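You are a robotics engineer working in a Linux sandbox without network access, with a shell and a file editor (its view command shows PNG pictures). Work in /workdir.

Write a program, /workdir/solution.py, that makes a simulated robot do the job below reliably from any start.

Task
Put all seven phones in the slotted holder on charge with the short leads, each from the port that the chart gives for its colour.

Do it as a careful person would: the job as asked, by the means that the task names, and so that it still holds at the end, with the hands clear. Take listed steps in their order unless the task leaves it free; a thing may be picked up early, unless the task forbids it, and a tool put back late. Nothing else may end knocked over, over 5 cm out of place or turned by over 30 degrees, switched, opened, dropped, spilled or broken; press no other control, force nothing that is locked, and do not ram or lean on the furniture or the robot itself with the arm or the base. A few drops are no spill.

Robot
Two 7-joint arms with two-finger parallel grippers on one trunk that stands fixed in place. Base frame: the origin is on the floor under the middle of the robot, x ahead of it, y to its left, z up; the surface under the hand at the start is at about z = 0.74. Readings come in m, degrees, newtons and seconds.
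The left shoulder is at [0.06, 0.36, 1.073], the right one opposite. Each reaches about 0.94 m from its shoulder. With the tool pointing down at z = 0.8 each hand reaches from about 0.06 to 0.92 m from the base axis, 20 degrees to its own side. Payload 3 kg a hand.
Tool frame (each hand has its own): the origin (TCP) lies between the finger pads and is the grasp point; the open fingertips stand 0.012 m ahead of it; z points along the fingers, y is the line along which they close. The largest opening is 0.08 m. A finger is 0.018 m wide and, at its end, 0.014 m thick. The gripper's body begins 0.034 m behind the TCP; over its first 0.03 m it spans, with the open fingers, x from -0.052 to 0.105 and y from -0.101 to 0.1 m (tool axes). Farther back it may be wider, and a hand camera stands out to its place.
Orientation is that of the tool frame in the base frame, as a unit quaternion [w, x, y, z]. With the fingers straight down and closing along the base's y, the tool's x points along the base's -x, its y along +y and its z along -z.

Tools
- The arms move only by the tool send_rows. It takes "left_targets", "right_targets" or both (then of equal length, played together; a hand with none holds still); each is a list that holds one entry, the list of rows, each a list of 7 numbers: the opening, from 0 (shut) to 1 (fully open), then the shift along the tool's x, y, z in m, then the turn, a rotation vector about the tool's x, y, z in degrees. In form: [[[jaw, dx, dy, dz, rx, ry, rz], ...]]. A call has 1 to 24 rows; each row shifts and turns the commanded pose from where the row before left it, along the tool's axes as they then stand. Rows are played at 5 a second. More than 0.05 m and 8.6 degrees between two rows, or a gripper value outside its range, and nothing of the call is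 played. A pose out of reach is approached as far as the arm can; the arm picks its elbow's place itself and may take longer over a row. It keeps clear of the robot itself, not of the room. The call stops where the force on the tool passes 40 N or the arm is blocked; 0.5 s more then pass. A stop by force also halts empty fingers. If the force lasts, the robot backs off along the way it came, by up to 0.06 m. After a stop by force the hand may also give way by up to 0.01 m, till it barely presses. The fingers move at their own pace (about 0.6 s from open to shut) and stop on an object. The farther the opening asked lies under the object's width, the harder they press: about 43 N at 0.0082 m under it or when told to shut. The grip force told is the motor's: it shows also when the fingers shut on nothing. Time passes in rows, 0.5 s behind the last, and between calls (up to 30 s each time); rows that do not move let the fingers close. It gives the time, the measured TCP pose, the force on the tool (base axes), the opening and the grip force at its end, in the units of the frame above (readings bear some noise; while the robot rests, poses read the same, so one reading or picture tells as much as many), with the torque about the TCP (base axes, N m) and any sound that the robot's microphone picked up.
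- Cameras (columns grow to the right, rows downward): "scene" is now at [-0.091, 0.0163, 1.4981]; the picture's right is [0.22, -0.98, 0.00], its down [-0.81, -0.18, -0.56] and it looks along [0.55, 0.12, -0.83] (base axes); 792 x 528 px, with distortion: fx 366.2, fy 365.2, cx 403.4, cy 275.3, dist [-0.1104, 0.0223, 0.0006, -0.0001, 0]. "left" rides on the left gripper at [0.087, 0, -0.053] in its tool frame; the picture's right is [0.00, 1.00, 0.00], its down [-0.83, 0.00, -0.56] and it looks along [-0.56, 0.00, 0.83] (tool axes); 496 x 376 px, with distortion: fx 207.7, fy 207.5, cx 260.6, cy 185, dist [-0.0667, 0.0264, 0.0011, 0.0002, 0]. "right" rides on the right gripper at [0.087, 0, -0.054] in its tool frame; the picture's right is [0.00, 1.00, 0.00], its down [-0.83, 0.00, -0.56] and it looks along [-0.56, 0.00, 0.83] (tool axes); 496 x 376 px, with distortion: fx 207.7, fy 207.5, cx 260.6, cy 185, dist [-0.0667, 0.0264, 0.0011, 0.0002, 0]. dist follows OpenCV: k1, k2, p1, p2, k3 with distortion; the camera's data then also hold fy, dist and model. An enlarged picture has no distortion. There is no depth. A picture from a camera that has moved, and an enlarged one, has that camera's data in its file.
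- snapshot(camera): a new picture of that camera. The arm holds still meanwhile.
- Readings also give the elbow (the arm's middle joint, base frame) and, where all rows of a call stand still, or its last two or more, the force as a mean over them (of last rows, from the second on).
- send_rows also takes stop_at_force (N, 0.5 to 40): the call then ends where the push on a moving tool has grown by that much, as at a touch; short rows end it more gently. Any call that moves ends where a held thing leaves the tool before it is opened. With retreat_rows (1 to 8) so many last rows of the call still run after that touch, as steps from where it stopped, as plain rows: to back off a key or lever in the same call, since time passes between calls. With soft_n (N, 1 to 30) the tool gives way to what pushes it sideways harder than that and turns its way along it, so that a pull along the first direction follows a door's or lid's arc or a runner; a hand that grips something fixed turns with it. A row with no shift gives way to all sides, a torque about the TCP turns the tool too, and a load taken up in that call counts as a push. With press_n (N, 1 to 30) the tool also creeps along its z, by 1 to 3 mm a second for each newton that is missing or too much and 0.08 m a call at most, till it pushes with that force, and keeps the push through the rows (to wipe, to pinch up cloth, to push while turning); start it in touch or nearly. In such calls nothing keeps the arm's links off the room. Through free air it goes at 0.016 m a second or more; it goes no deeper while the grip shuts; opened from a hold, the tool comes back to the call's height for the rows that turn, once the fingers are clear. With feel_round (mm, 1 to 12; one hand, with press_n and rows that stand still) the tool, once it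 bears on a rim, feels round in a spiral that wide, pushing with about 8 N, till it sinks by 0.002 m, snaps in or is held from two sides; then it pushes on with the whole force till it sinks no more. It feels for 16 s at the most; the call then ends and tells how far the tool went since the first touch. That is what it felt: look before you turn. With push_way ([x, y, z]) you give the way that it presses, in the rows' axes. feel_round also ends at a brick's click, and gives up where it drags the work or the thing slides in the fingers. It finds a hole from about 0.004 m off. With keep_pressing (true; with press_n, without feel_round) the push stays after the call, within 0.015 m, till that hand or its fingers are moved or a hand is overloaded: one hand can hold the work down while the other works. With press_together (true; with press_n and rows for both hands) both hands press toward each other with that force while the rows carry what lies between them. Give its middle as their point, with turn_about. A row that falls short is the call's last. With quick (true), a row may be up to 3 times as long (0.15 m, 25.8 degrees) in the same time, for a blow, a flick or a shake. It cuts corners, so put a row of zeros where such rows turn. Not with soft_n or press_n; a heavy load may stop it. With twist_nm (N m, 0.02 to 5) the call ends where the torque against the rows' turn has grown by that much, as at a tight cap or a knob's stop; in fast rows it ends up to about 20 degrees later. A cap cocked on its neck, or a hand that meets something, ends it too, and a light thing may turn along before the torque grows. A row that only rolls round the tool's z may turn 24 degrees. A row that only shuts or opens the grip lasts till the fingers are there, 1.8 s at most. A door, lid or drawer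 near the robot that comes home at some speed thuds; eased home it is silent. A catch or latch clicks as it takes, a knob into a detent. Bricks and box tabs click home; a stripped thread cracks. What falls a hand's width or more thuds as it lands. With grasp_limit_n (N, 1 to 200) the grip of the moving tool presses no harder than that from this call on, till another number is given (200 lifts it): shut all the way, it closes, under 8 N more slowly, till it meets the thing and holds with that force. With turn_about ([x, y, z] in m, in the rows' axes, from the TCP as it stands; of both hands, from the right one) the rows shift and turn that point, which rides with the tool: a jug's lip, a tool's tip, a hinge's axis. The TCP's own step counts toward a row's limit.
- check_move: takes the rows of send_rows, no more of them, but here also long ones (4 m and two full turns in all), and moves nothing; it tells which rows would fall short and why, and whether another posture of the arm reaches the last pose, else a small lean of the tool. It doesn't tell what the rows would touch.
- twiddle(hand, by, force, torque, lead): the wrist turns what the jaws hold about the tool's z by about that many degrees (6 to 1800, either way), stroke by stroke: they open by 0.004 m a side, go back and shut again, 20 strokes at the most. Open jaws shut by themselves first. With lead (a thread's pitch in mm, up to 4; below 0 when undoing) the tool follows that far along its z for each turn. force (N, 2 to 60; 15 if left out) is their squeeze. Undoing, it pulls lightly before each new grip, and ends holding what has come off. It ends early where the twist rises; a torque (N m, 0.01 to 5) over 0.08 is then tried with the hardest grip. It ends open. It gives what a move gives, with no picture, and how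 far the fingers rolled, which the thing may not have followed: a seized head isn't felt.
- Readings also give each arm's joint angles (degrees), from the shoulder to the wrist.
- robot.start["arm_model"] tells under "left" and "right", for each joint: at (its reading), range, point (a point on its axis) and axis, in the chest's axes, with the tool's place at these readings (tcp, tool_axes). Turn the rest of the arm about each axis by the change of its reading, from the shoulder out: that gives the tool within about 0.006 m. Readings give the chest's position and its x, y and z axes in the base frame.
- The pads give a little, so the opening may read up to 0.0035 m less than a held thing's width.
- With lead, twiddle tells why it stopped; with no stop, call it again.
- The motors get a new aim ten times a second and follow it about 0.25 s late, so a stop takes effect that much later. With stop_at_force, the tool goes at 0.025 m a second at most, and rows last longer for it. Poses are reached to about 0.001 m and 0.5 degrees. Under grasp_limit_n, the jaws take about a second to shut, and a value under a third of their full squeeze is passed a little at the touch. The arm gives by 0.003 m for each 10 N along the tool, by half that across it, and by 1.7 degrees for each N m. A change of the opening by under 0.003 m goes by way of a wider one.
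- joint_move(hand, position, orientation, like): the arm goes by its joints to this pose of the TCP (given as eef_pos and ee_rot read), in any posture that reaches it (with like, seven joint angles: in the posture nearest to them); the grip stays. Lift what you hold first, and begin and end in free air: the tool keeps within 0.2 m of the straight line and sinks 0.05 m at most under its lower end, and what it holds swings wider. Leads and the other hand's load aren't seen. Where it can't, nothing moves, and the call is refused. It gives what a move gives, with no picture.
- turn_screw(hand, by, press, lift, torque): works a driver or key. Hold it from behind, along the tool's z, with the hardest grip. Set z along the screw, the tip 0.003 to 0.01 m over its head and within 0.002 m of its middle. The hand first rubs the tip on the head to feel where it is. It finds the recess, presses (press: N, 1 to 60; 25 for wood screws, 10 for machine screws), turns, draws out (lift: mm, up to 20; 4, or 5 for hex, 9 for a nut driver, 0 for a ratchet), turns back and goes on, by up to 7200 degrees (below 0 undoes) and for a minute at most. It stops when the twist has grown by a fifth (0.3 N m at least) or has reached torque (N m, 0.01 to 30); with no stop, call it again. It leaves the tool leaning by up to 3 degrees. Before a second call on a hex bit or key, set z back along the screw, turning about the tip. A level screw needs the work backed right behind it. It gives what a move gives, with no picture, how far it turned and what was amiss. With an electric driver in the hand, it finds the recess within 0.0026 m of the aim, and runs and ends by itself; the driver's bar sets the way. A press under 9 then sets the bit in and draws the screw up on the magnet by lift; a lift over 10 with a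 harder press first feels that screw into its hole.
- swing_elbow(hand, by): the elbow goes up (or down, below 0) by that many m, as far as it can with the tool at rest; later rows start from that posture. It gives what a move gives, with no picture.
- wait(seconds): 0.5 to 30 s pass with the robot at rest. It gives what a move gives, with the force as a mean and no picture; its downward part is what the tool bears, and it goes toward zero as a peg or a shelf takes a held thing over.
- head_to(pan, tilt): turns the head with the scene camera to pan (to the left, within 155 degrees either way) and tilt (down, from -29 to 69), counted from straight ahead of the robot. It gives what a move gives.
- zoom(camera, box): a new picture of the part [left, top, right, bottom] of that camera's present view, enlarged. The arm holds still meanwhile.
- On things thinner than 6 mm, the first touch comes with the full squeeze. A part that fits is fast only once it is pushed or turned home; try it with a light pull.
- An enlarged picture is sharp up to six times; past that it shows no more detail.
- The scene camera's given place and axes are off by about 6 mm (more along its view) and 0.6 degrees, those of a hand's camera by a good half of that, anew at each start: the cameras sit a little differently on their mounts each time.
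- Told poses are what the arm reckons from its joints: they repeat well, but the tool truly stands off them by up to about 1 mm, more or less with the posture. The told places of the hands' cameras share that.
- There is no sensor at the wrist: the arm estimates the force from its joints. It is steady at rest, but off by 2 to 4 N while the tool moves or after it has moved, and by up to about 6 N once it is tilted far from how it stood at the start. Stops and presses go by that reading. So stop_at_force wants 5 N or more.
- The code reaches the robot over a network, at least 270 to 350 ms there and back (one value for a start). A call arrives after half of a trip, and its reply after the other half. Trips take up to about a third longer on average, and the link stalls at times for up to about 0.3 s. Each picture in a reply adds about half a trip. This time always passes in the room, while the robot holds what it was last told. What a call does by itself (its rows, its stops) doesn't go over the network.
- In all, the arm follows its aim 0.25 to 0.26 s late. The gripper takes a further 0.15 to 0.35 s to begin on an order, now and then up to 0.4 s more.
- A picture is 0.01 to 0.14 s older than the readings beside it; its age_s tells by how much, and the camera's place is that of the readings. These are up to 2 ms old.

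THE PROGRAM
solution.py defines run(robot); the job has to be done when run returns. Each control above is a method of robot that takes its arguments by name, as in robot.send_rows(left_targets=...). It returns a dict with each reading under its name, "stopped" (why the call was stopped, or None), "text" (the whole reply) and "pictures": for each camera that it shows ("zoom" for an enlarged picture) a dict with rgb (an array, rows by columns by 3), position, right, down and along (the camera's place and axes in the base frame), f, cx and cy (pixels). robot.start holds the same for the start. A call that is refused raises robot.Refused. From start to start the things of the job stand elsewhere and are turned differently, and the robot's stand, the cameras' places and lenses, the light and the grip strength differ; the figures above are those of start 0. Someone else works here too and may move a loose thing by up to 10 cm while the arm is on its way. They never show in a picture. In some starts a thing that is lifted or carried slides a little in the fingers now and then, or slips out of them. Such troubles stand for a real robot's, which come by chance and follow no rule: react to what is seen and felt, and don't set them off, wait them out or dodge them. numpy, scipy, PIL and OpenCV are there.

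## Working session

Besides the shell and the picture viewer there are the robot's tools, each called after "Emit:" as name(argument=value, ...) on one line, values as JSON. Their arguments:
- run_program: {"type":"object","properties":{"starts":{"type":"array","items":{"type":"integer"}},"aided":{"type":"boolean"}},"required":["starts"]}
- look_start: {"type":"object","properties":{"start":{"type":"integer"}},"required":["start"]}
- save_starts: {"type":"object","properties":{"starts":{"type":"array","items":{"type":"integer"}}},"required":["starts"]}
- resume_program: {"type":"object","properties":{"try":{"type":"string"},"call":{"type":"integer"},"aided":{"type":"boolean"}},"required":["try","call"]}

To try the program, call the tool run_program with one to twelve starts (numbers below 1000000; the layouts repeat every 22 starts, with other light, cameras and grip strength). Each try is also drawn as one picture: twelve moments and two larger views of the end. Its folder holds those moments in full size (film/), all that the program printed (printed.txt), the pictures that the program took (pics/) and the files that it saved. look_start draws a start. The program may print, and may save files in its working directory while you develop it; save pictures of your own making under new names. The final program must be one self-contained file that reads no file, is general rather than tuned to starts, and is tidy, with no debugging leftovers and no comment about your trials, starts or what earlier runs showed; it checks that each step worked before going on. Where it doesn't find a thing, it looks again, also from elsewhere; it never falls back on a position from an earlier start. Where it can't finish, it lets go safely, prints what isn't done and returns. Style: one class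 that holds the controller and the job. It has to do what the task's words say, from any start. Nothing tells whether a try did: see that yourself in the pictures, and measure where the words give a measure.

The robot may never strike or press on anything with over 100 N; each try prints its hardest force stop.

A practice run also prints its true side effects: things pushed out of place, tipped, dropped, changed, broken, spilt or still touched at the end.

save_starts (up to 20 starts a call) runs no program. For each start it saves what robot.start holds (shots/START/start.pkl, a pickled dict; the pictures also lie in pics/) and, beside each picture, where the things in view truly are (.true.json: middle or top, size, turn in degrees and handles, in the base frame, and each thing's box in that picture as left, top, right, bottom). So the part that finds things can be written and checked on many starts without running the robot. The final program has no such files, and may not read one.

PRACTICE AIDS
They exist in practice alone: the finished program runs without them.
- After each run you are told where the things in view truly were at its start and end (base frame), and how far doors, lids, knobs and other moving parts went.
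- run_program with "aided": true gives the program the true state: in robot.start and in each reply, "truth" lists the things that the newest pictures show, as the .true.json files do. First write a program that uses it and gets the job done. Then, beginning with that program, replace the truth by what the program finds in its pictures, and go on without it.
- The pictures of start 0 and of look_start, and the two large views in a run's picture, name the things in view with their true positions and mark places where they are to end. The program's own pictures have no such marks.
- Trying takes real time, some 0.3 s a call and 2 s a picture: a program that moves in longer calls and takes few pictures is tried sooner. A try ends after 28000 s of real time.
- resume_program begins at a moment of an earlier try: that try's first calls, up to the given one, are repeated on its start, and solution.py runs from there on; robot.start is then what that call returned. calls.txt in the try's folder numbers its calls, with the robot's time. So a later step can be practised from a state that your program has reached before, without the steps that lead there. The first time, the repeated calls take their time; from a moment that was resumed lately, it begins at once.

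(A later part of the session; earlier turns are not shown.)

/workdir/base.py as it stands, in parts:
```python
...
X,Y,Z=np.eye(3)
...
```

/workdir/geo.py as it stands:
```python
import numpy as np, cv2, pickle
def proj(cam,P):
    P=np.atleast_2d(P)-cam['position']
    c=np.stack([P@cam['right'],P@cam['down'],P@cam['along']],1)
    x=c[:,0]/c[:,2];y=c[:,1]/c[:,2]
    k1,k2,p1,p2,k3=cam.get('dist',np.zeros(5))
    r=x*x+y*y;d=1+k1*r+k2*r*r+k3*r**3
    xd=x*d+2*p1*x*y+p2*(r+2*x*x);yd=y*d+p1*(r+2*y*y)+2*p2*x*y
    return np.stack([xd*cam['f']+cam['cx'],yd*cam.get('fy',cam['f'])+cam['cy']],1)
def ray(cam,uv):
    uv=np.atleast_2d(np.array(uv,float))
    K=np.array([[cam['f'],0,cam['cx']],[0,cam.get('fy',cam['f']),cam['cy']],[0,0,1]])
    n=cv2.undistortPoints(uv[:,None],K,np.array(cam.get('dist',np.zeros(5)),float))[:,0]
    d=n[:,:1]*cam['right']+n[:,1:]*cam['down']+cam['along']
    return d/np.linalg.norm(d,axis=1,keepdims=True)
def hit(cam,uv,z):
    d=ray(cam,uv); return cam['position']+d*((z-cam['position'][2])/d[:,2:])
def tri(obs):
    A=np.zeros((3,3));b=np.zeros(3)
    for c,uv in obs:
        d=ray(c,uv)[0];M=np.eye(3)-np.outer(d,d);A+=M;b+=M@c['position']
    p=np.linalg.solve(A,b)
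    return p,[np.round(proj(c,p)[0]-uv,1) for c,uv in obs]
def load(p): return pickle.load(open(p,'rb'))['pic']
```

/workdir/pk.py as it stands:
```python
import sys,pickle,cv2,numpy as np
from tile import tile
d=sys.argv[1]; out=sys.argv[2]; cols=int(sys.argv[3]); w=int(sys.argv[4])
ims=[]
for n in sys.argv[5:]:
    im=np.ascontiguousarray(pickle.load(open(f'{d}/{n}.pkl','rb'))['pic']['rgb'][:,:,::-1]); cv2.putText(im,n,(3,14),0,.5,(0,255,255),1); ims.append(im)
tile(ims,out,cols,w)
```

View /workdir/start0/pics/000_scene.png

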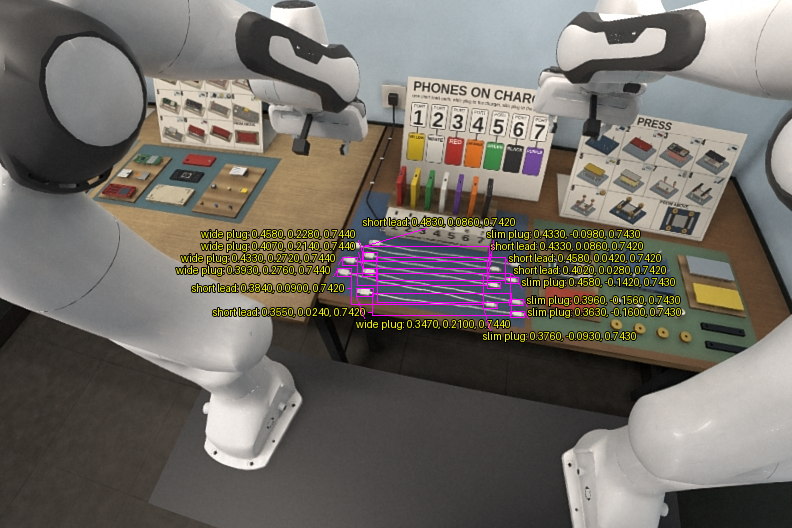

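```bash
cd /workdir && sed -n 105,165p solution.py; ls runs runs/008_start0 runs/008_start0/* viz | head -150; cat tile.py mont.py
```

```text
    g=np.arange(-.03,.03,.00025); Xs,Ys=np.meshgrid(g,g,indexing='ij')
    uv=proj(cam,np.stack([c[0]+Xs,c[1]+Ys,0*Xs+c[2]],-1).reshape(-1,3)).reshape(len(g),len(g),2).astype(np.float32)
    im=cv2.remap(cam['rgb'],uv[...,0],uv[...,1],1); m=(im[...,0]>105)&(im[...,1]>100)
    best=None
    for d in np.arange(0,360,2):
        u=Xs*np.cos(np.radians(d))+Ys*np.sin(np.radians(d)); v=-Xs*np.sin(np.radians(d))+Ys*np.cos(np.radians(d))
        s=m[(abs(u)<.012)&(abs(v)<.004)].mean()+m[(u<-.012)&(u>-.027)&(abs(v)<.002)].mean()-m[(u>.021)&(u<.028)&(abs(v)<.002)].mean()*.5
        if best is None or s>best[0]: best=(s,d)
    print('dir',best); return best[1]
def port(k): return np.array([0.5676,0.0656-0.0385*(k-4),0.8016])
def sock(k): return np.array([0.6344,0.0655-0.0385*(k-4),0.8808])
def seat(b,h,M,name):
    b.go(**{h:up(M,0.014)}); b.zoom(h,[180,130,340,280],name+'a')
    b.go(step=0.003,opt=dict(stop_at_force=8),**{h:up(M,-0.003)})
    print('depth short by',(b.pose(h)-M)[:3,3]*1000)
    if (b.pose(h)-M)[2,3]>0.013: raise Exception('early')
    way=[float(v) for v in M[:3,:3].T@-Z]
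    b.st=b.r.send_rows(**{h+'_targets':[[[0,0,0,0,0,0,0]]*5]},press_n=15,feel_round=4,push_way=way)
    print(b.st['stopped']); b.extra(); print('after feel',(b.pose(h)-M)[:3,3]*1000,b.st[h+'_wrist_force'],b.st['t'])
    b.cmd[h]=b.pose(h); b.zoom(h,[180,130,340,280],name+'b')
def plug(b,i,kind,goal,name):
    A,Bh,sg=('left','right',1) if kind=='wide' else ('right','left',-1)
    t,c,ld=true_plug(b,i,kind); print(t,ld)
    d=find_plug(b,A,c,kind,name+'f'); c[2]=0.744 if kind=='wide' else 0.7433
    P=lying(c,d,1,0.0102)
    home={'left':T([0.45,0.36,1.05],DOWN),'right':T([0.45,-0.28,1.05],DOWN)}
    GA=topgrip(10,-0.009 if kind=='wide' else -0.008,-0.0032 if kind=='wide' else -0.0025)
    b.jaw[A]=(0.026 if kind=='wide' else 0.022)/0.08
    b.go(**{A:up(P@GA,0.08)})
    b.go(**{A:up(P@GA,0.015)}); b.zoom(A,[200,170,330,320],name+'g0'); b.go(**{A:P@GA})
    b.jaws(**{A:0}); b.zoom(A,[200,200,330,320],name+'g1')
    GA=inv(P)@b.pose(A); GA[0,3]=0
    b.go(**{A:up(P@GA,[0,-0.02*sg,0.1])}); b.zoom(A,[200,200,330,320],name+'g2')
    flat=b.st[A+'_width']<0.009; print('width',b.st[A+'_width'])
    Rk=frame(-Z,Y*sg)
    H=T([port(4)[0]-0.15,port(4)[1]+0.02*sg,0.87],rot(X,45*sg)@Rk)
    GB=flatgrip(10,np.sign(Rk[0,0]),-0.0105)
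    Q=T(R=rot(Z,90*sg)) if flat else T()
    if flat: H=up(T(H[:3,3],rot(X,30*sg)@Rk),0.03)
    b.jaw[Bh]=0.03/0.08
    b.go(**{A:H@GA,Bh:up(H@Q@GB@T([0.03,0,-0.04]),[0,0,0.08])})
    b.go(**{Bh:H@Q@GB@T([0.025,0,-0.01])})
    b.go(step=0.01,opt=dict(stop_at_force=8),**{Bh:H@Q@GB})
    b.zoom(Bh,[160,130,360,330],name+'h1')
    b.jaws(**{Bh:0})
    if b.st[Bh+'_width']<0.004: raise Exception('missed')
    GB=inv(b.pose(A)@inv(GA)@Q)@b.pose(Bh); GB[1,3]=0
    b.jaws(**{A:0.03})
    b.go(**{A:b.cmd[A]@T([0,0,-0.04])})
    Pk=T(goal,Rk)
    b.go(**{A:up(b.cmd[A],[0,0.1*sg,0.05])})
    b.go(**{A:home[A],Bh:up(Pk@GB,[-0.06,0,0.05])})
    b.go(**{Bh:up(Pk@GB,[0,0,0.03])})
    seat(b,Bh,Pk@GB,name)
    b.jaws(**{Bh:0.018})
    b.go(**{Bh:up(b.cmd[Bh],[-0.01,0,0.03])})
    b.go(**{Bh:up(b.cmd[Bh],[-0.08,0,0.12])})
    b.go(**{Bh:home[Bh]})
    b.zoomat('scene',[0.52,0.05,0.83],2.5,name+'s')
def run(robot):
    b=B(robot)
runs/008_start0/0sa.pkl
runs/008_start0/0sb.pkl
runs/008_start0/0sf.pkl
runs/008_start0/0sg0.pkl
runs/008_start0/0sg1.pkl
runs/008_start0/0sg2.pkl
runs/008_start0/0sh1.pkl
runs/008_start0/0ss.pkl
runs/008_start0/0wa.pkl
runs/008_start0/0wb.pkl
runs/008_start0/0wf.pkl
runs/008_start0/0wg0.pkl
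runs/008_start0/0wg1.pkl
runs/008_start0/0wg2.pkl
runs/008_start0/0wh1.pkl
runs/008_start0/0ws.pkl
runs/008_start0/1wf.pkl
runs/008_start0/1wg0.pkl
runs/008_start0/1wg1.pkl
runs/008_start0/1wg2.pkl
runs/008_start0/1wh1.pkl
runs/008_start0/calls.txt
runs/008_start0/film.png
runs/008_start0/printed.txt
runs/008_start0/s.pkl
runs/008_start0/solution.py

runs:
002_start1
003_start0
004_start0
005_start0
006_start0
007_start0
008_start0

runs/008_start0:
0sa.pkl
0sb.pkl
0sf.pkl
0sg0.pkl
0sg1.pkl
0sg2.pkl
0sh1.pkl
0ss.pkl
0wa.pkl
0wb.pkl
0wf.pkl
0wg0.pkl
0wg1.pkl
0wg2.pkl
0wh1.pkl
0ws.pkl
1wf.pkl
1wg0.pkl
1wg1.pkl
1wg2.pkl
1wh1.pkl
calls.txt
film
film.png
pics
printed.txt
s.pkl
solution.py

runs/008_start0/film:
00_0s.png
01_7s.png
02_18s.png
03_30s.png
04_42s.png
05_52s.png
06_57s.png
07_69s.png
08_80s.png
09_111s.png
10_124s.png
11_137s.png

runs/008_start0/pics:
000_left.json
000_left.png
000_right.json
000_right.png
000_scene.json
000_scene.png
001_scene.json
001_scene.png
003_zoom.json
003_zoom.png
007_zoom.json
007_zoom.png
010_zoom.json
010_zoom.png
013_zoom.json
013_zoom.png
018_zoom.json
018_zoom.png
028_zoom.json
028_zoom.png
033_zoom.json
033_zoom.png
039_zoom.json
039_zoom.png
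042_zoom.json
042_zoom.png
045_zoom.json
045_zoom.png
049_zoom.json
049_zoom.png
052_zoom.json
052_zoom.png
057_zoom.json
057_zoom.png
067_zoom.json
067_zoom.png
071_zoom.json
071_zoom.png
077_zoom.json
077_zoom.png
079_zoom.json
079_zoom.png
083_zoom.json
083_zoom.png
087_zoom.json
087_zoom.png
089_zoom.json
089_zoom.png
094_zoom.json
094_zoom.png

viz:
a.png
b.png
m0.png
m12.png
m18.png
m6.png
import sys, cv2, numpy as np
def tile(files,out,cols=3,w=None,label=True):
    ims=[cv2.imread(f) if isinstance(f,str) else f for f in files]
    w=w or max(i.shape[1] for i in ims)
    ims=[cv2.resize(i,(w,int(i.shape[0]*w/i.shape[1])),interpolation=cv2.INTER_CUBIC if w>i.shape[1] else cv2.INTER_AREA) for i in ims]
    h=max(i.shape[0] for i in ims)
    ims=[np.pad(i,((0,h-i.shape[0]),(0,0),(0,0))) for i in ims]
    if label:
        for i,f in zip(ims,files):
            if isinstance(f,str): cv2.putText(i,f.split('/')[-1][:-4],(3,14),0,.5,(0,255,255),1)
    while len(ims)%cols: ims.append(np.zeros_like(ims[0]))
    cv2.imwrite(out,np.vstack([np.hstack(ims[i:i+cols]) for i in range(0,len(ims),cols)]))
if __name__=='__main__':
    tile(sys.argv[4:],sys.argv[1],int(sys.argv[2]),int(sys.argv[3]))
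import pickle, numpy as np, cv2, json
from PIL import Image
def proj(cam,P):
    P=np.atleast_2d(P)-cam['position']
    c=np.stack([P@cam['right'],P@cam['down'],P@cam['along']],1)
    x=c[:,0]/c[:,2];y=c[:,1]/c[:,2]
    k1,k2,p1,p2,k3=cam.get('dist',np.zeros(5))
    r=x*x+y*y;d=1+k1*r+k2*r*r+k3*r**3
    xd=x*d+2*p1*x*y+p2*(r+2*x*x);yd=y*d+p1*(r+2*y*y)+2*p2*x*y
    return np.stack([xd*cam['f']+cam['cx'],yd*cam.get('fy',cam['f'])+cam['cy']],1)
ims=[]
for s in range(20):
    st=pickle.load(open(f'shots/{s}/start.pkl','rb'))
    cam=st['pictures']['scene']
    tr=json.load(open(f'shots/{s}/pics/000_scene.true.json'))['things']
    c=np.mean([t['centre'] for t in tr],0)+[0.1,0,0]
    u=proj(cam,c)[0]
    im=cam['rgb']
    x0=int(np.clip(u[0]-130,0,792-260));y0=int(np.clip(u[1]-170,0,528-290))
    cr=cv2.resize(im[y0:y0+290,x0:x0+260],None,fx=2,fy=2,interpolation=cv2.INTER_CUBIC)
    cv2.putText(cr,str(s),(5,30),0,1,(255,0,0),2)
    ims.append(cr)
    print(s,len(tr),np.round(c,3),st['left_eef_pos'],st['right_eef_pos'],st['head pan, tilt'],cam['position'], st['chest position'])
for k in range(0,20,6):
    g=ims[k:k+6]
    while len(g)<6:g.append(np.zeros_like(ims[0]))
    Image.fromarray(np.vstack([np.hstack(g[:3]),np.hstack(g[3:])])).save(f'viz/m{k}.png')
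```

```bash
cd /workdir && python3 pk.py runs/008_start0 viz/a.png 4 480 0wf 0wg0 0wg1 0wg2 0wh1 0wa 0wb 0ws 0sf 0sg0 0sg1 0sh1
```

```text
(no output)
```

View /workdir/viz/a.png

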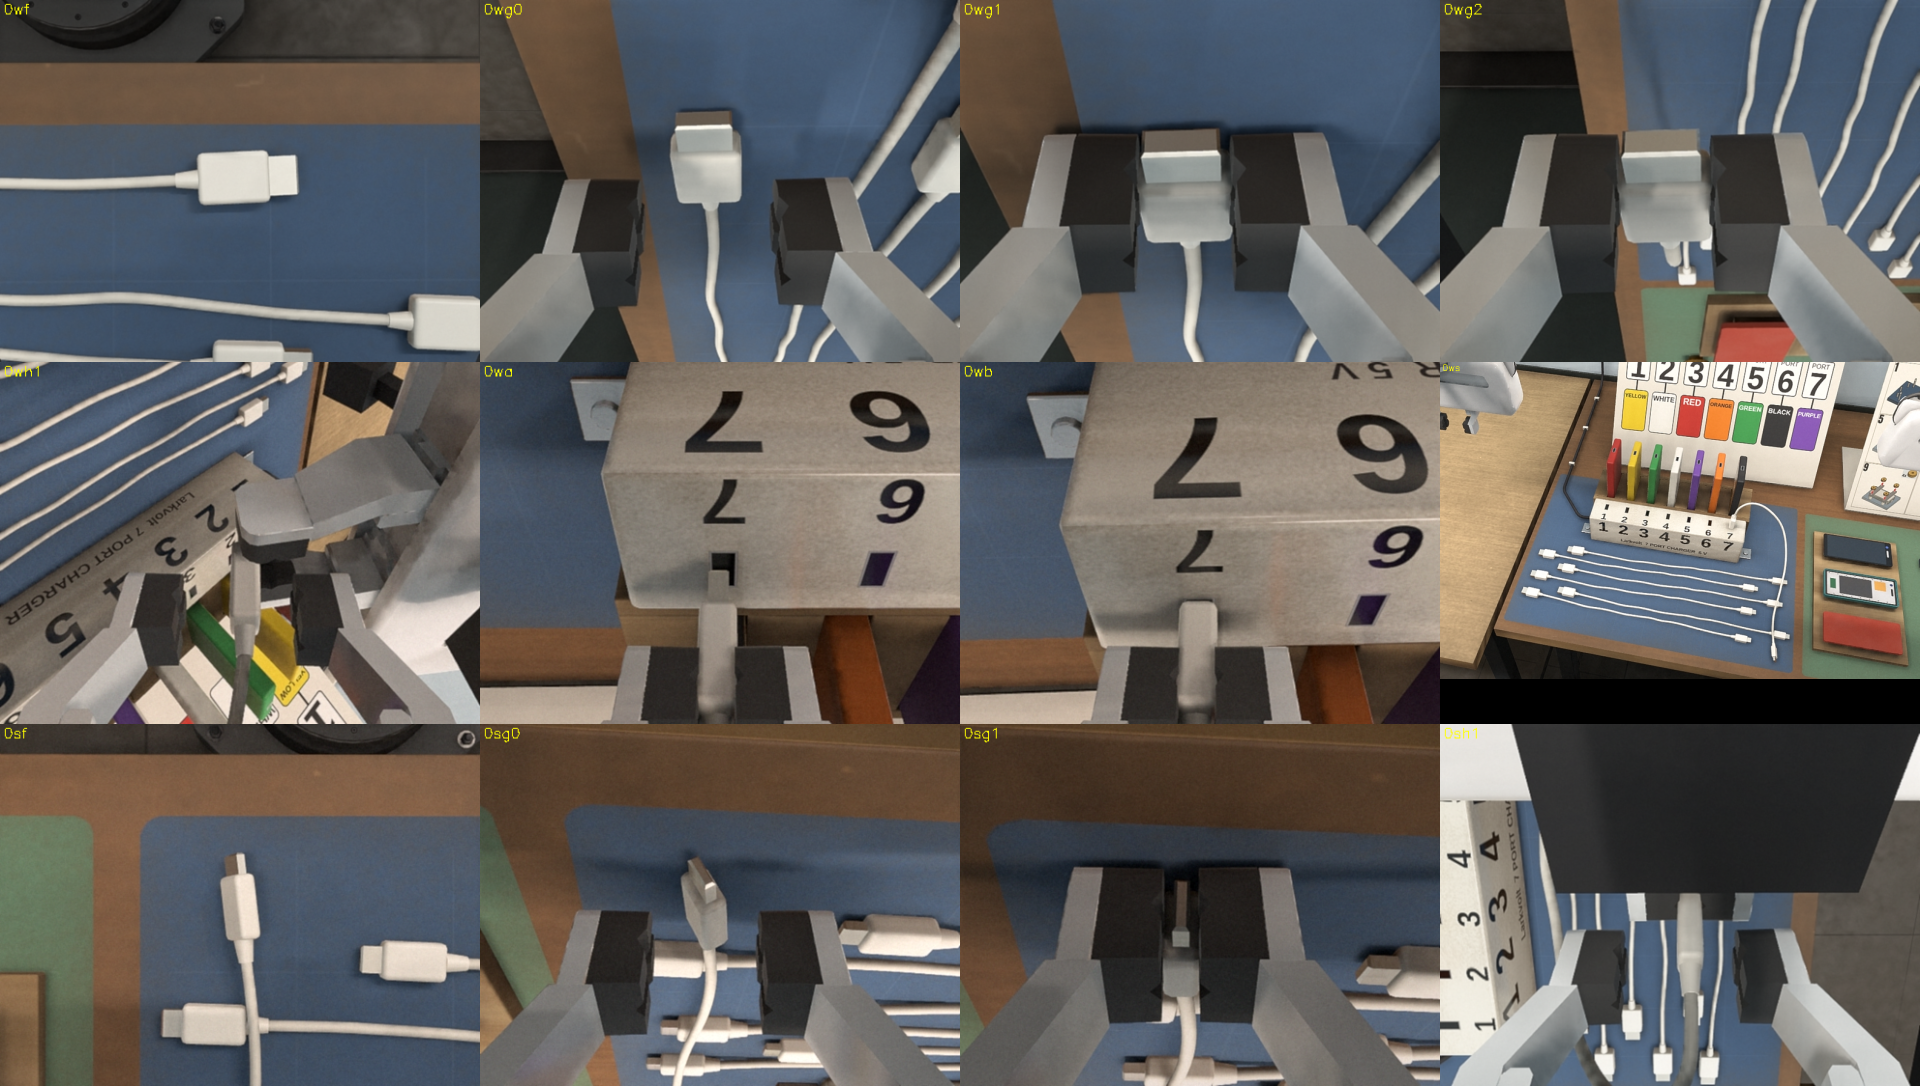

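View /workdir/viz/m0.png

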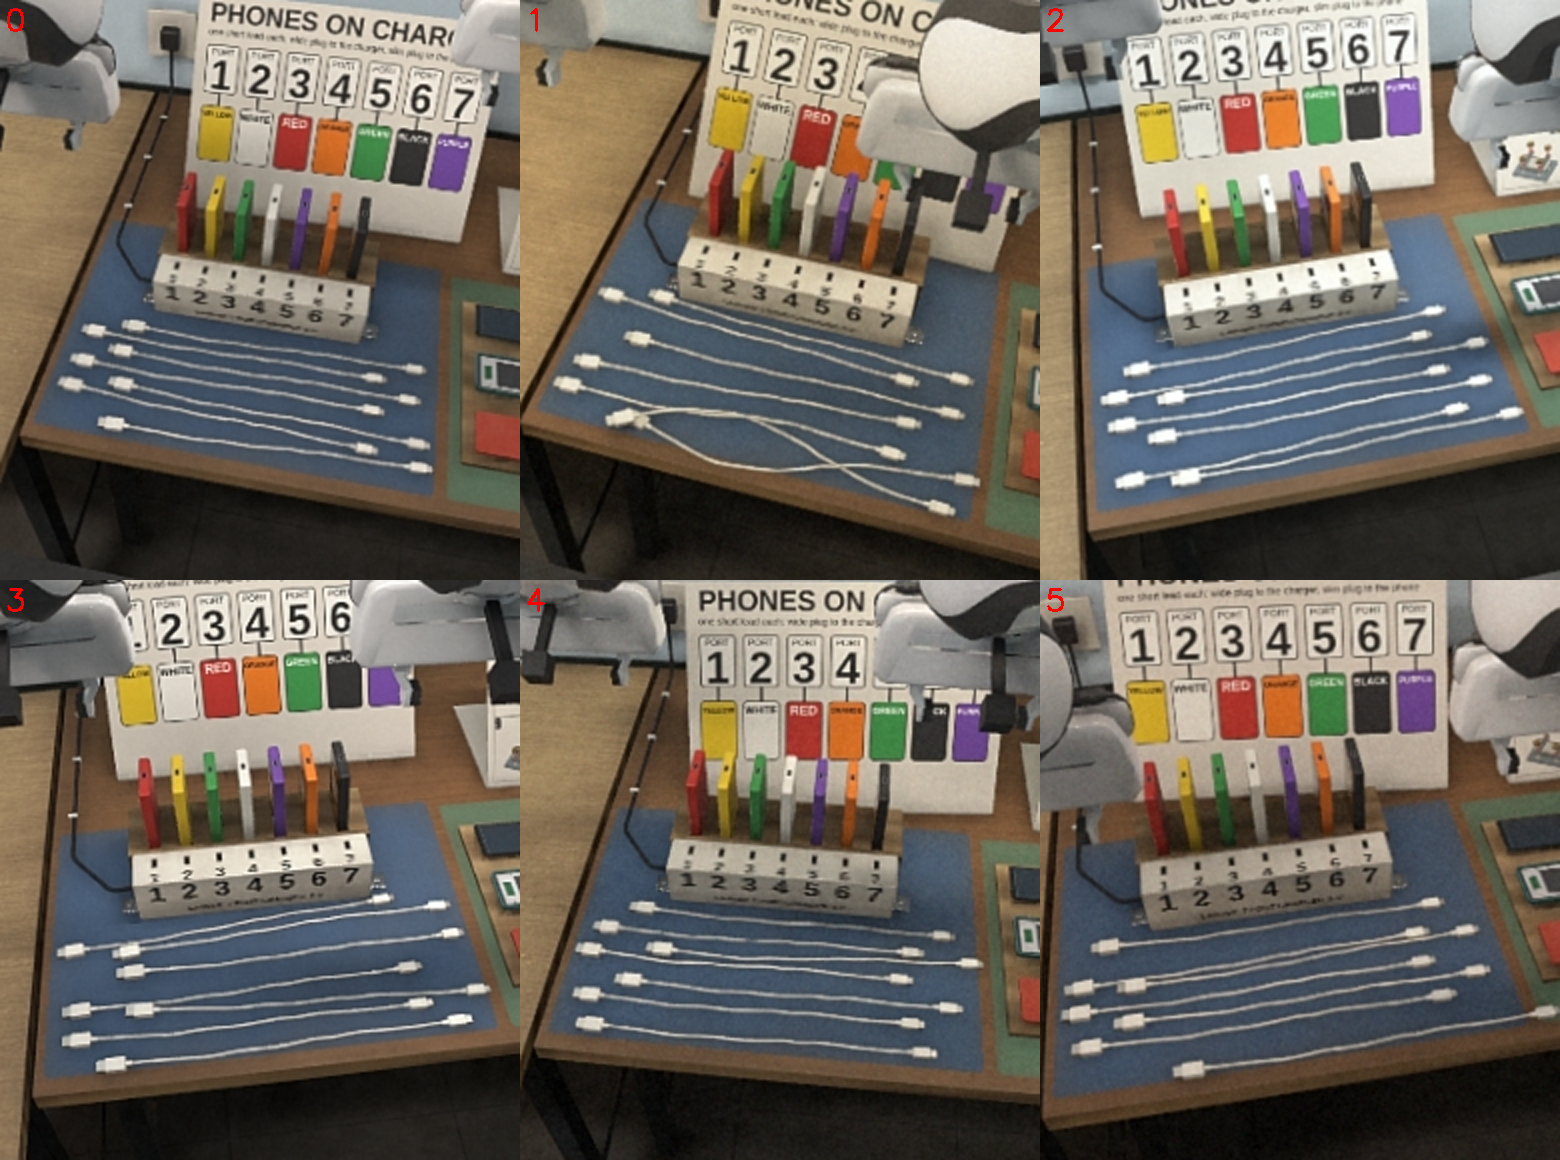

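```bash
cd /workdir && grep -E "^ go|>>|STOP" runs/008_start0/printed.txt | cut -c1-220 | sed -e 's/err.*F/F/' | head -60; python3 -c "
import pickle,numpy as np
np.set_printoptions(precision=3,suppress=True)
st=pickle.load(open('shots/0/start.pkl','rb'))
for k,v in st['arm_model']['left'].items(): print(k,v)
print(st.keys())
for s in range(20):
    st=pickle.load(open(f'shots/{s}/start.pkl','rb')); print(s,st['chest position'],st['left_eef_pos'],st['right_eef_pos'],st['left_joint angles'],st['head pan, tilt'])
"
```

```text
 go left [0.347  0.2221 0.8342] F [0.4, 0.6, 0.7] t 6.5 q [18.4, -3.8, 13.3, 169.6, 48.0, 12.8, -105.4]
 go left [0.347  0.2221 0.7692] F [-0.2, -1.0, 1.3] t 7.8 q [16.0, 15.7, 19.1, 158.9, 83.7, 3.2, -139.5]
 go left [0.347  0.2221 0.7542] F [1.8, 0.4, 2.5] t 9.4 q [15.1, 20.1, 19.9, 155.5, 93.5, 1.6, -150.0]
 go left [0.347  0.2019 0.8542] F [0.9, 0.0, -1.1] t 12.8 q [19.4, -8.2, 13.7, 169.6, 39.3, 16.4, -94.6]
 go left [0.4176 0.094  0.876 ] F [-0.9, 0.2, 3.3] t 16.3 q [21.1, 6.3, 2.9, 150.2, 95.7, 48.5, -151.2]
 go right [0.379  0.0445 0.9911] F [0.4, 0.1, -0.6] t 16.3 q [35.2, -5.4, 19.7, 143.8, 99.7, 16.7, -33.8]
 go right [0.3892 0.0648 0.8908] F [0.8, -0.5, -1.6] t 17.8 q [35.6, 13.0, 17.9, 134.5, 125.2, 16.6, -65.5]
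 go right [0.4155 0.0687 0.8869] F [-0.1, -0.1, -2.3] t 19.8 q [34.3, 16.0, 17.3, 131.3, 120.3, 16.8, -62.6]
 go left [0.4176 0.1268 0.8989] F [-2.2, -1.2, 2.0] t 24.3 q [18.4, 0.7, 0.5, 153.5, 89.2, 50.9, -148.0]
 go left [0.4176 0.2268 0.9489] F [0.1, 0.0, 0.9] t 25.8 q [8.9, -11.1, -8.3, 157.7, 68.4, 59.7, -140.7]
 go left [0.45 0.36 1.05] F [0.3, -1.0, 0.4] t 29.6 q [-24.8, -29.0, 23.7, 148.5, 13.1, 58.8, -10.3]
 go right [ 0.5058 -0.0499  0.8757] F [0.5, 0.2, -0.6] t 29.6 q [62.1, 16.6, -25.6, 134.4, 3.0, 22.9, 35.3]
 go right [ 0.5658 -0.0499  0.8557] F [-0.1, -0.3, 0.1] t 30.9 q [54.2, 25.5, -21.4, 124.1, 8.7, 24.3, 27.8]
 go right [ 0.5658 -0.0499  0.8397] F [1.1, 0.4, 0.4] t 32.0 q [53.4, 27.5, -20.3, 123.8, 9.6, 22.5, 27.4]
STOPPED stopped in row 6 (right hand): the force on the tool changed by as much as was asked; the commanded pose now lies on the row's line, as far along as the tool got
 go right [ 0.5658 -0.0499  0.8227] F [4.5, 1.4, -0.6] t 34.7 q [52.8, 29.0, -19.5, 123.7, 10.1, 20.7, 27.1]
   >> the right tool went since the first touch: [-0.0012, -0.0005, -0.002]
   >> heard: snap
 go right [ 0.5552 -0.05    0.8561] F [1.0, 0.8, 0.0] t 45.0 q [56.0, 24.1, -22.2, 128.1, 7.9, 18.7, 29.8]
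 go right [ 0.4752 -0.05    0.9761] F [0.3, 0.4, -1.3] t 46.7 q [67.7, -1.7, -30.3, 138.9, -14.0, 32.5, 49.2]
 go right [ 0.45 -0.28  1.05] F [0.9, 0.5, -2.4] t 49.0 q [53.8, -32.2, -40.0, 146.4, -22.5, 61.2, 29.4]
 go right [ 0.3469 -0.1489  0.8342] F [-0.5, 0.6, -1.0] t 55.2 q [17.7, 1.2, 11.0, 165.4, -45.5, 6.2, 69.5]
 go right [ 0.3469 -0.1489  0.7692] F [0.3, 1.3, 0.0] t 56.7 q [24.3, 18.6, -0.1, 152.2, -95.5, 3.4, 115.3]
 go right [ 0.3469 -0.1489  0.7542] F [0.1, -0.3, -0.1] t 58.6 q [3.4, 23.4, 19.9, 150.5, -102.4, 11.0, 118.6]
 go right [ 0.3465 -0.1289  0.8538] F [0.4, -0.9, -0.3] t 62.4 q [1.2, -3.3, 35.7, 166.0, -22.5, 9.1, 54.7]
 go right [0.4176 0.0348 0.9024] F [0.3, 0.5, -2.5] t 67.1 q [-39.6, 79.8, 65.5, 122.1, -148.9, -10.0, 51.0]
 go left [0.4176 0.0412 1.0496] F [-0.4, -1.5, 1.4] t 67.1 q [-22.5, -28.4, 56.5, 140.0, 50.7, 55.7, 93.6]
 go left [0.4176 0.0357 0.9397] F [-0.9, -0.4, 1.5] t 68.7 q [-34.8, -7.9, 76.4, 145.1, 47.0, 31.1, 92.6]
 go left [0.4176 0.0557 0.9217] F [-0.5, -0.9, 1.5] t 70.7 q [-35.7, -5.2, 76.0, 147.6, 47.1, 27.8, 89.8]
 go right [ 0.4176 -0.0027  0.9161] F [0.8, -0.7, -0.9] t 76.0 q [-44.8, 75.1, 65.3, 125.7, -147.5, -13.8, 50.7]
 go right [ 0.4176 -0.1027  0.9661] F [0.3, -0.6, -1.5] t 77.5 q [-58.6, 60.0, 66.1, 133.0, -141.1, -27.5, 47.8]
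 go right [ 0.45 -0.28  1.05] F [0.6, 0.5, -1.1] t 80.3 q [-100.6, 10.6, 105.6, 137.0, -142.8, -32.5, 117.8]
 go left [0.5717 0.027  0.9558] F [-1.3, -2.2, 1.6] t 80.3 q [-24.7, 16.1, 59.5, 130.4, -15.6, 36.7, 84.9]
   >> right hand out of reach, approached as far as the arm can: row 9 (row 9: joint 6, 7 at its end (1 is at the shoulder); short by 0.004 m and 2.0 degrees)
 go left [0.6317 0.027  0.9358] F [1.4, -1.1, 0.3] t 81.6 q [-21.5, 23.6, 51.1, 126.2, -22.5, 35.5, 84.0]
 go left [0.6317 0.027  0.9198] F [0.4, -2.6, 1.2] t 82.7 q [-20.5, 25.9, 50.1, 126.1, -26.0, 34.2, 86.6]
 go left [0.6317 0.027  0.9028] F [0.6, -2.0, 1.0] t 85.2 q [-17.9, 27.9, 47.5, 125.9, -28.2, 32.7, 88.1]
   >> the left tool went since the first touch: [-0.0034, -0.001, -0.0013]
 go left [0.5289 0.0525 0.864 ] F [-0.4, 1.0, 0.8] t 109.4 q [-13.3, 27.1, 43.6, 128.9, -28.5, 27.9, 87.7]
 go left [0.4489 0.0525 0.984 ] F [1.3, -1.7, 0.8] t 111.0 q [-30.1, -10.9, 67.8, 139.3, 22.3, 40.5, 57.9]
 go left [0.45 0.36 1.05] F [0.8, -1.3, 0.4] t 113.5 q [-27.5, -28.7, 26.6, 147.2, 13.3, 60.5, -11.2]
 go left [0.3943 0.2881 0.8342] F [-0.4, -2.2, 1.4] t 120.9 q [5.6, -1.0, 8.8, 165.0, 34.3, 17.5, -114.7]
 go left [0.3943 0.2881 0.7692] F [0.0, -1.3, 0.8] t 122.1 q [2.4, 15.5, 15.4, 159.0, 56.6, 7.1, -135.1]
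 go left [0.3943 0.2881 0.7542] F [-0.1, -0.1, -0.8] t 123.8 q [-0.3, 19.5, 18.5, 157.2, 60.9, 4.4, -139.7]
 go left [0.3942 0.2677 0.854 ] F [0.1, -1.8, 0.2] t 127.5 q [8.8, -5.2, 7.9, 165.1, 31.2, 20.8, -108.6]
 go left [0.4176 0.0937 0.876 ] F [-0.9, -0.6, 0.7] t 130.9 q [15.8, 6.5, 8.4, 150.3, 96.1, 47.8, -151.2]
 go right [0.379  0.0445 0.9911] F [0.6, -0.8, -1.8] t 130.9 q [-51.7, 87.9, 77.7, 159.1, -138.9, 15.3, 93.4]
 go right [0.3892 0.0648 0.8908] F [1.1, -0.1, -2.3] t 132.6 q [-37.4, 98.6, 69.7, 143.9, -149.0, 17.3, 92.8]
 go right [0.4155 0.0687 0.8869] F [-1.1, -1.6, -3.4] t 134.5 q [-34.4, 97.3, 72.4, 140.5, -144.6, 16.2, 91.6]
at [-0.49, -9.26, 4.22, 137.49, 0.82, 51.7, 3.12]
range [[-164.0, 164.0], [-99.0, 99.0], [-164.0, 164.0], [6.0, 174.0], [-164.0, 164.0], [-33.0, 179.0], [-209.0, 119.0]]
point [[0.06, 0.36, 0.0], [0.06, 0.36, 0.0], [0.0092, 0.3596, 0.3119], [0.0904, 0.3542, 0.3251], [0.4424, 0.3336, 0.1521], [0.4424, 0.3336, 0.1521], [0.5304, 0.3288, 0.0452]]
axis [[0.0, 0.0, -1.0], [-0.0086, 1.0, 0.0], [0.1608, 0.0014, -0.987], [0.0641, 0.9979, 0.0118], [-0.784, 0.043, 0.6192], [0.0553, 0.9985, 0.0007], [-0.0007, -0.0006, 1.0]]
slides [False, False, False, False, False, False, False]
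tcp [0.5304, 0.3289, -0.0548]
tool_axes [[-1.0, 0.0008, -0.0007], [0.0008, 1.0, 0.0006], [0.0007, 0.0006, -1.0]]
dict_keys(['stopped', 'text', 't', 'left_eef_pos', 'left_ee_rot', 'left_wrist_force', 'left_wrist_torque', 'left_width', 'left_grip_force', 'left_joint angles', 'left_elbow', 'right_eef_pos', 'right_ee_rot', 'right_wrist_force', 'right_wrist_torque', 'right_width', 'right_grip_force', 'right_joint angles', 'right_elbow', 'chest position', 'chest axes', 'head pan, tilt', 'pictures', 'arm_model'])
0 [-0.0001, 0.0, 1.073] [0.5303, 0.3292, 1.0181] [0.6455, -0.1972, 1.0629] [-0.5, -9.3, 4.2, 137.5, 0.8, 51.7, 3.1] [12.6, 55.6]
1 [-0.0001, 0.0001, 1.073] [0.4459, 0.3781, 1.1094] [0.4838, -0.0344, 1.0273] [0.3, -30.2, -2.6, 142.8, -1.4, 67.5, -1.4] [16.7, 54.7]
2 [0.0001, -0.0001, 1.073] [0.5841, 0.0977, 1.1018] [0.4919, -0.3503, 1.0087] [21.2, 5.4, 5.6, 107.1, -0.6, 67.5, 27.0] [-11.5, 54.0]
3 [-0.0, -0.0, 1.073] [0.5847, 0.1567, 1.0519] [0.5117, -0.2236, 1.087] [13.7, 3.6, 7.6, 116.9, -0.6, 59.5, 21.6] [-7.6, 52.4]
4 [0.0001, -0.0001, 1.0728] [0.621, 0.2973, 1.0165] [0.5395, -0.1163, 1.056] [4.6, 6.1, 1.8, 119.2, -0.3, 54.7, 6.6] [5.8, 53.0]
5 [-0.0, -0.0001, 1.073] [0.4915, 0.1544, 1.0246] [0.5146, -0.2963, 1.0246] [19.3, -8.6, 6.0, 135.7, 1.1, 52.9, 24.6] [-10.7, 50.8]
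6 [-0.0001, -0.0003, 1.073] [0.5538, 0.1436, 1.031] [0.5255, -0.2168, 1.0922] [18.4, 1.0, 5.2, 123.5, -0.1, 55.5, 23.7] [-3.6, 48.5]
7 [-0.0, 0.0001, 1.0729] [0.4946, 0.2548, 1.0051] [0.6015, -0.1413, 1.016] [7.2, -12.3, 6.4, 142.8, 1.8, 49.4, 12.3] [-0.9, 53.7]
8 [0.0001, -0.0001, 1.073] [0.5648, 0.2781, 1.0119] [0.5729, -0.1022, 1.0041] [3.6, -2.1, 5.6, 130.3, 0.2, 51.8, 9.0] [12.5, 55.4]
9 [-0.0001, -0.0001, 1.073] [0.5058, 0.1129, 1.0513] [0.5065, -0.3172, 1.0504] [23.7, -5.2, 5.2, 127.7, 0.6, 57.5, 28.6] [-7.9, 50.8]
10 [-0.0002, 0.0, 1.073] [0.5249, 0.2037, 1.068] [0.5463, -0.2717, 1.0082] [13.6, -9.5, 4.8, 129.9, 0.9, 59.5, 17.8] [-8.5, 48.5]
11 [0.0, 0.0001, 1.0729] [0.6507, 0.2294, 1.0448] [0.505, -0.3447, 1.0189] [7.2, 11.1, 5.6, 108.2, -1.2, 60.8, 13.3] [1.2, 53.5]
12 [0.0001, 0.0001, 1.0732] [0.4901, 0.263, 1.0182] [0.5261, -0.259, 1.0797] [5.9, -14.6, 6.8, 142.9, 2.1, 51.6, 11.1] [-4.3, 47.5]
13 [-0.0001, -0.0002, 1.0728] [0.4826, 0.298, 1.0352] [0.6083, -0.1431, 1.0122] [3.5, -18.5, 4.7, 144.0, 1.8, 54.3, 6.9] [5.8, 47.2]
14 [0.0001, 0.0001, 1.0729] [0.4492, 0.2866, 1.0662] [0.5221, -0.2055, 1.1088] [4.7, -26.4, 5.6, 146.1, 2.9, 60.2, 8.4] [7.7, 53.8]
15 [-0.0, 0.0001, 1.073] [0.4358, 0.2707, 1.0924] [0.6244, -0.1546, 1.0956] [5.7, -29.9, 6.9, 144.9, 3.9, 64.8, 10.0] [17.0, 54.9]
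16 [0.0001, 0.0001, 1.0729] [0.5659, 0.3158, 1.0693] [0.5568, -0.1486, 1.0665] [1.5, -6.6, 3.4, 126.5, 0.5, 60.0, 4.7] [7.1, 52.9]
17 [-0.0, -0.0, 1.0729] [0.5582, 0.4022, 1.0859] [0.511, -0.1529, 1.013] [-3.3, -8.8, -1.4, 126.4, -0.2, 62.4, -4.7] [-2.4, 55.5]
18 [-0.0001, 0.0001, 1.0731] [0.5159, 0.2633, 1.093] [0.5475, -0.1145, 1.0807] [6.0, -15.0, 5.6, 131.8, 1.6, 63.2, 10.7] [-0.1, 48.3]
19 [0.0, -0.0001, 1.0731] [0.5699, 0.3066, 1.0359] [0.5057, -0.1976, 1.0718] [4.0, -3.7, 2.0, 128.4, 0.2, 55.3, 5.9] [6.5, 48.6]
```

View /workdir/runs/008_start0/film.png

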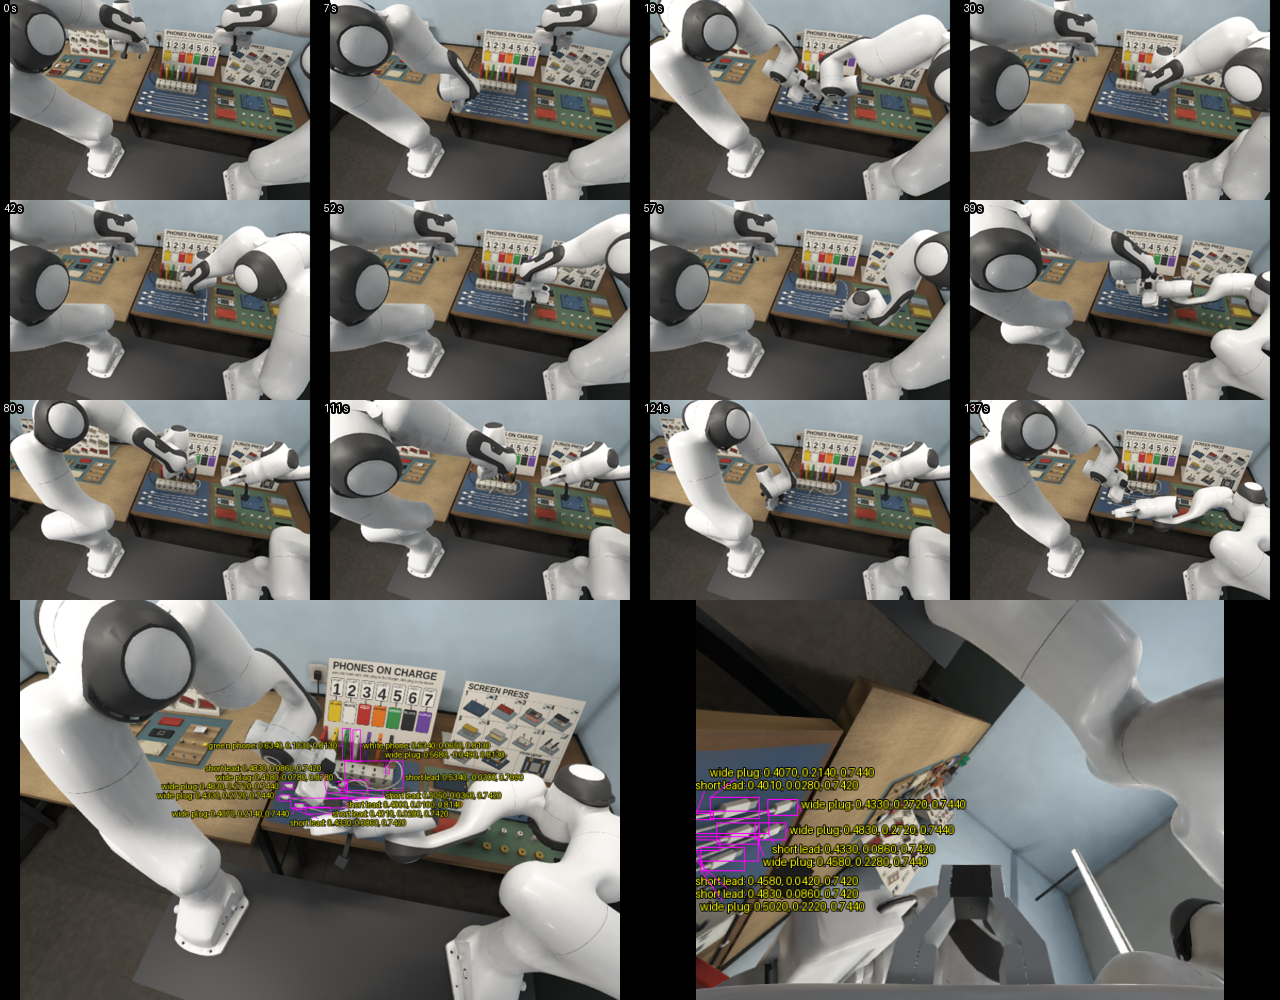

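```bash
cd /workdir && cat > t4.py <<'E'
import pickle,json,glob,numpy as np,cv2
from geo import *
np.set_printoptions(precision=3,suppress=True,linewidth=200)
for s in range(20):
    st=pickle.load(open(f'shots/{s}/start.pkl','rb')); cam=st['pictures']['scene']
    def rect(z):
        xs=np.arange(.45,.9,.001);ys=np.arange(-.4,.4,.001);X,Y=np.meshgrid(xs,ys,indexing='ij')
        uv=proj(cam,np.stack([X,Y,0*X+z],-1).reshape(-1,3)).reshape(*X.shape,2).astype(np.float32)
        return cv2.remap(cam['rgb'],uv[...,0],uv[...,1],cv2.INTER_CUBIC).astype(np.float32)
    g=np.log(rect(.8016).mean(2)+10)
    T=np.ones((23,19),np.float32);T[5:18,7:12]=0;T=cv2.GaussianBlur(T,(0,0),2)
    m=cv2.matchTemplate(np.pad(g,((11,11),(9,9)),'edge'),T,cv2.TM_CCOEFF_NORMED)
    S=np.array([np.roll(m,int(round(38.5*k)),1) for k in range(-3,4)])
    sc=S.mean(0)+S.min(0); i,j=np.unravel_index(sc.argmax(),sc.shape)
    p=np.array([.45+i*.001,-.4+j*.001])
    d=lambda h,P,phi:np.linalg.norm(np.array(P)+.21*np.array([-np.sin(np.radians(phi)),0,np.cos(np.radians(phi))])-[.06,.36*h,1.073])
    print(s,p,round(float(sc.max()),2),'R port1',np.array([d(-1,[p[0],p[1]+.1155,.825],f) for f in (10,25,40)]),'L phone7',np.array([d(1,[p[0]+.067,p[1]-.1155,.9],f) for f in (10,25,40)]),'L port1 %.2f'%d(1,[p[0],p[1]+.1155,.825],10))
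E
python3 t4.py; cat runs/008_start0/pics/003_zoom.json; cat runs/008_start0/calls.txt | head -20 | cut -c1-200
```

```text
0 [0.567 0.07 ] 1.36 R port1 [0.722 0.69  0.666] L phone7 [0.674 0.633 0.598] L port1 0.50
1 [0.561 0.071] 0.81 R port1 [0.718 0.687 0.663] L phone7 [0.669 0.627 0.593] L port1 0.50
2 [ 0.646 -0.111] 0.89 R port1 [0.661 0.619 0.586] L phone7 [0.852 0.814 0.783] L port1 0.66
3 [ 0.608 -0.039] 1.06 R port1 [0.674 0.636 0.607] L phone7 [0.775 0.736 0.704] L port1 0.59
4 [0.566 0.07 ] 1.27 R port1 [0.721 0.689 0.665] L phone7 [0.673 0.632 0.597] L port1 0.50
5 [ 0.66  -0.015] 1.29 R port1 [0.729 0.69  0.66 ] L phone7 [0.8   0.758 0.724] L port1 0.62
6 [ 0.659 -0.026] 1.26 R port1 [0.721 0.682 0.652] L phone7 [0.806 0.765 0.73 ] L port1 0.63
7 [0.551 0.066] 0.97 R port1 [0.708 0.677 0.654] L phone7 [0.664 0.623 0.589] L port1 0.49
8 [0.566 0.072] 1.74 R port1 [0.722 0.691 0.667] L phone7 [0.672 0.631 0.596] L port1 0.50
9 [ 0.687 -0.029] 1.78 R port1 [0.741 0.702 0.67 ] L phone7 [0.829 0.788 0.753] L port1 0.65
10 [ 0.717 -0.024] 1.62 R port1 [0.769 0.728 0.696] L phone7 [0.85  0.808 0.772] L port1 0.68
11 [ 0.572 -0.021] 1.34 R port1 [0.659 0.624 0.597] L phone7 [0.736 0.698 0.666] L port1 0.55
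12 [0.715 0.03 ] 1.76 R port1 [0.8   0.761 0.73 ] L phone7 [0.818 0.774 0.737] L port1 0.66
13 [0.717 0.06 ] 1.28 R port1 [0.821 0.783 0.753] L phone7 [0.804 0.759 0.721] L port1 0.65
14 [0.562 0.073] 1.46 R port1 [0.721 0.689 0.666] L phone7 [0.668 0.627 0.592] L port1 0.50
15 [0.543 0.073] 0.84 R port1 [0.708 0.678 0.655] L phone7 [0.653 0.612 0.578] L port1 0.48
16 [0.568 0.063] 0.93 R port1 [0.717 0.685 0.661] L phone7 [0.679 0.638 0.603] L port1 0.51
17 [0.595 0.062] 1.81 R port1 [0.734 0.701 0.676] L phone7 [0.701 0.659 0.624] L port1 0.53
18 [0.677 0.054] 1.76 R port1 [0.787 0.75  0.721] L phone7 [0.773 0.73  0.692] L port1 0.61
19 [0.642 0.072] 1.2 R port1 [0.774 0.739 0.712] L phone7 [0.734 0.691 0.654] L port1 0.57
{"position": [0.3475, 0.2103, 0.9299], "right": [0.0012, 1.0, 0.0011], "down": [1.0, -0.0012, -0.0011], "along": [-0.0011, 0.0011, -1.0], "f": 608.0, "cx": 249.8, "cy": 187.7, "age_s": 0.051}1 0.2 s snapshot
2 2.1 s joint_move
3 2.5 s zoom
4 6.5 s send_rows
5 7.8 s send_rows
6 8.2 s zoom
7 9.4 s send_rows
8 10.8 s send_rows
9 11.2 s zoom
10 12.8 s send_rows
11 13.2 s zoom
12 16.3 s send_rows
13 17.8 s send_rows
14 19.8 s send_rows
15 20.1 s zoom
16 21.7 s send_rows
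17 23.2 s send_rows
18 24.3 s send_rows
19 25.8 s send_rows
20 29.6 s send_rows
```

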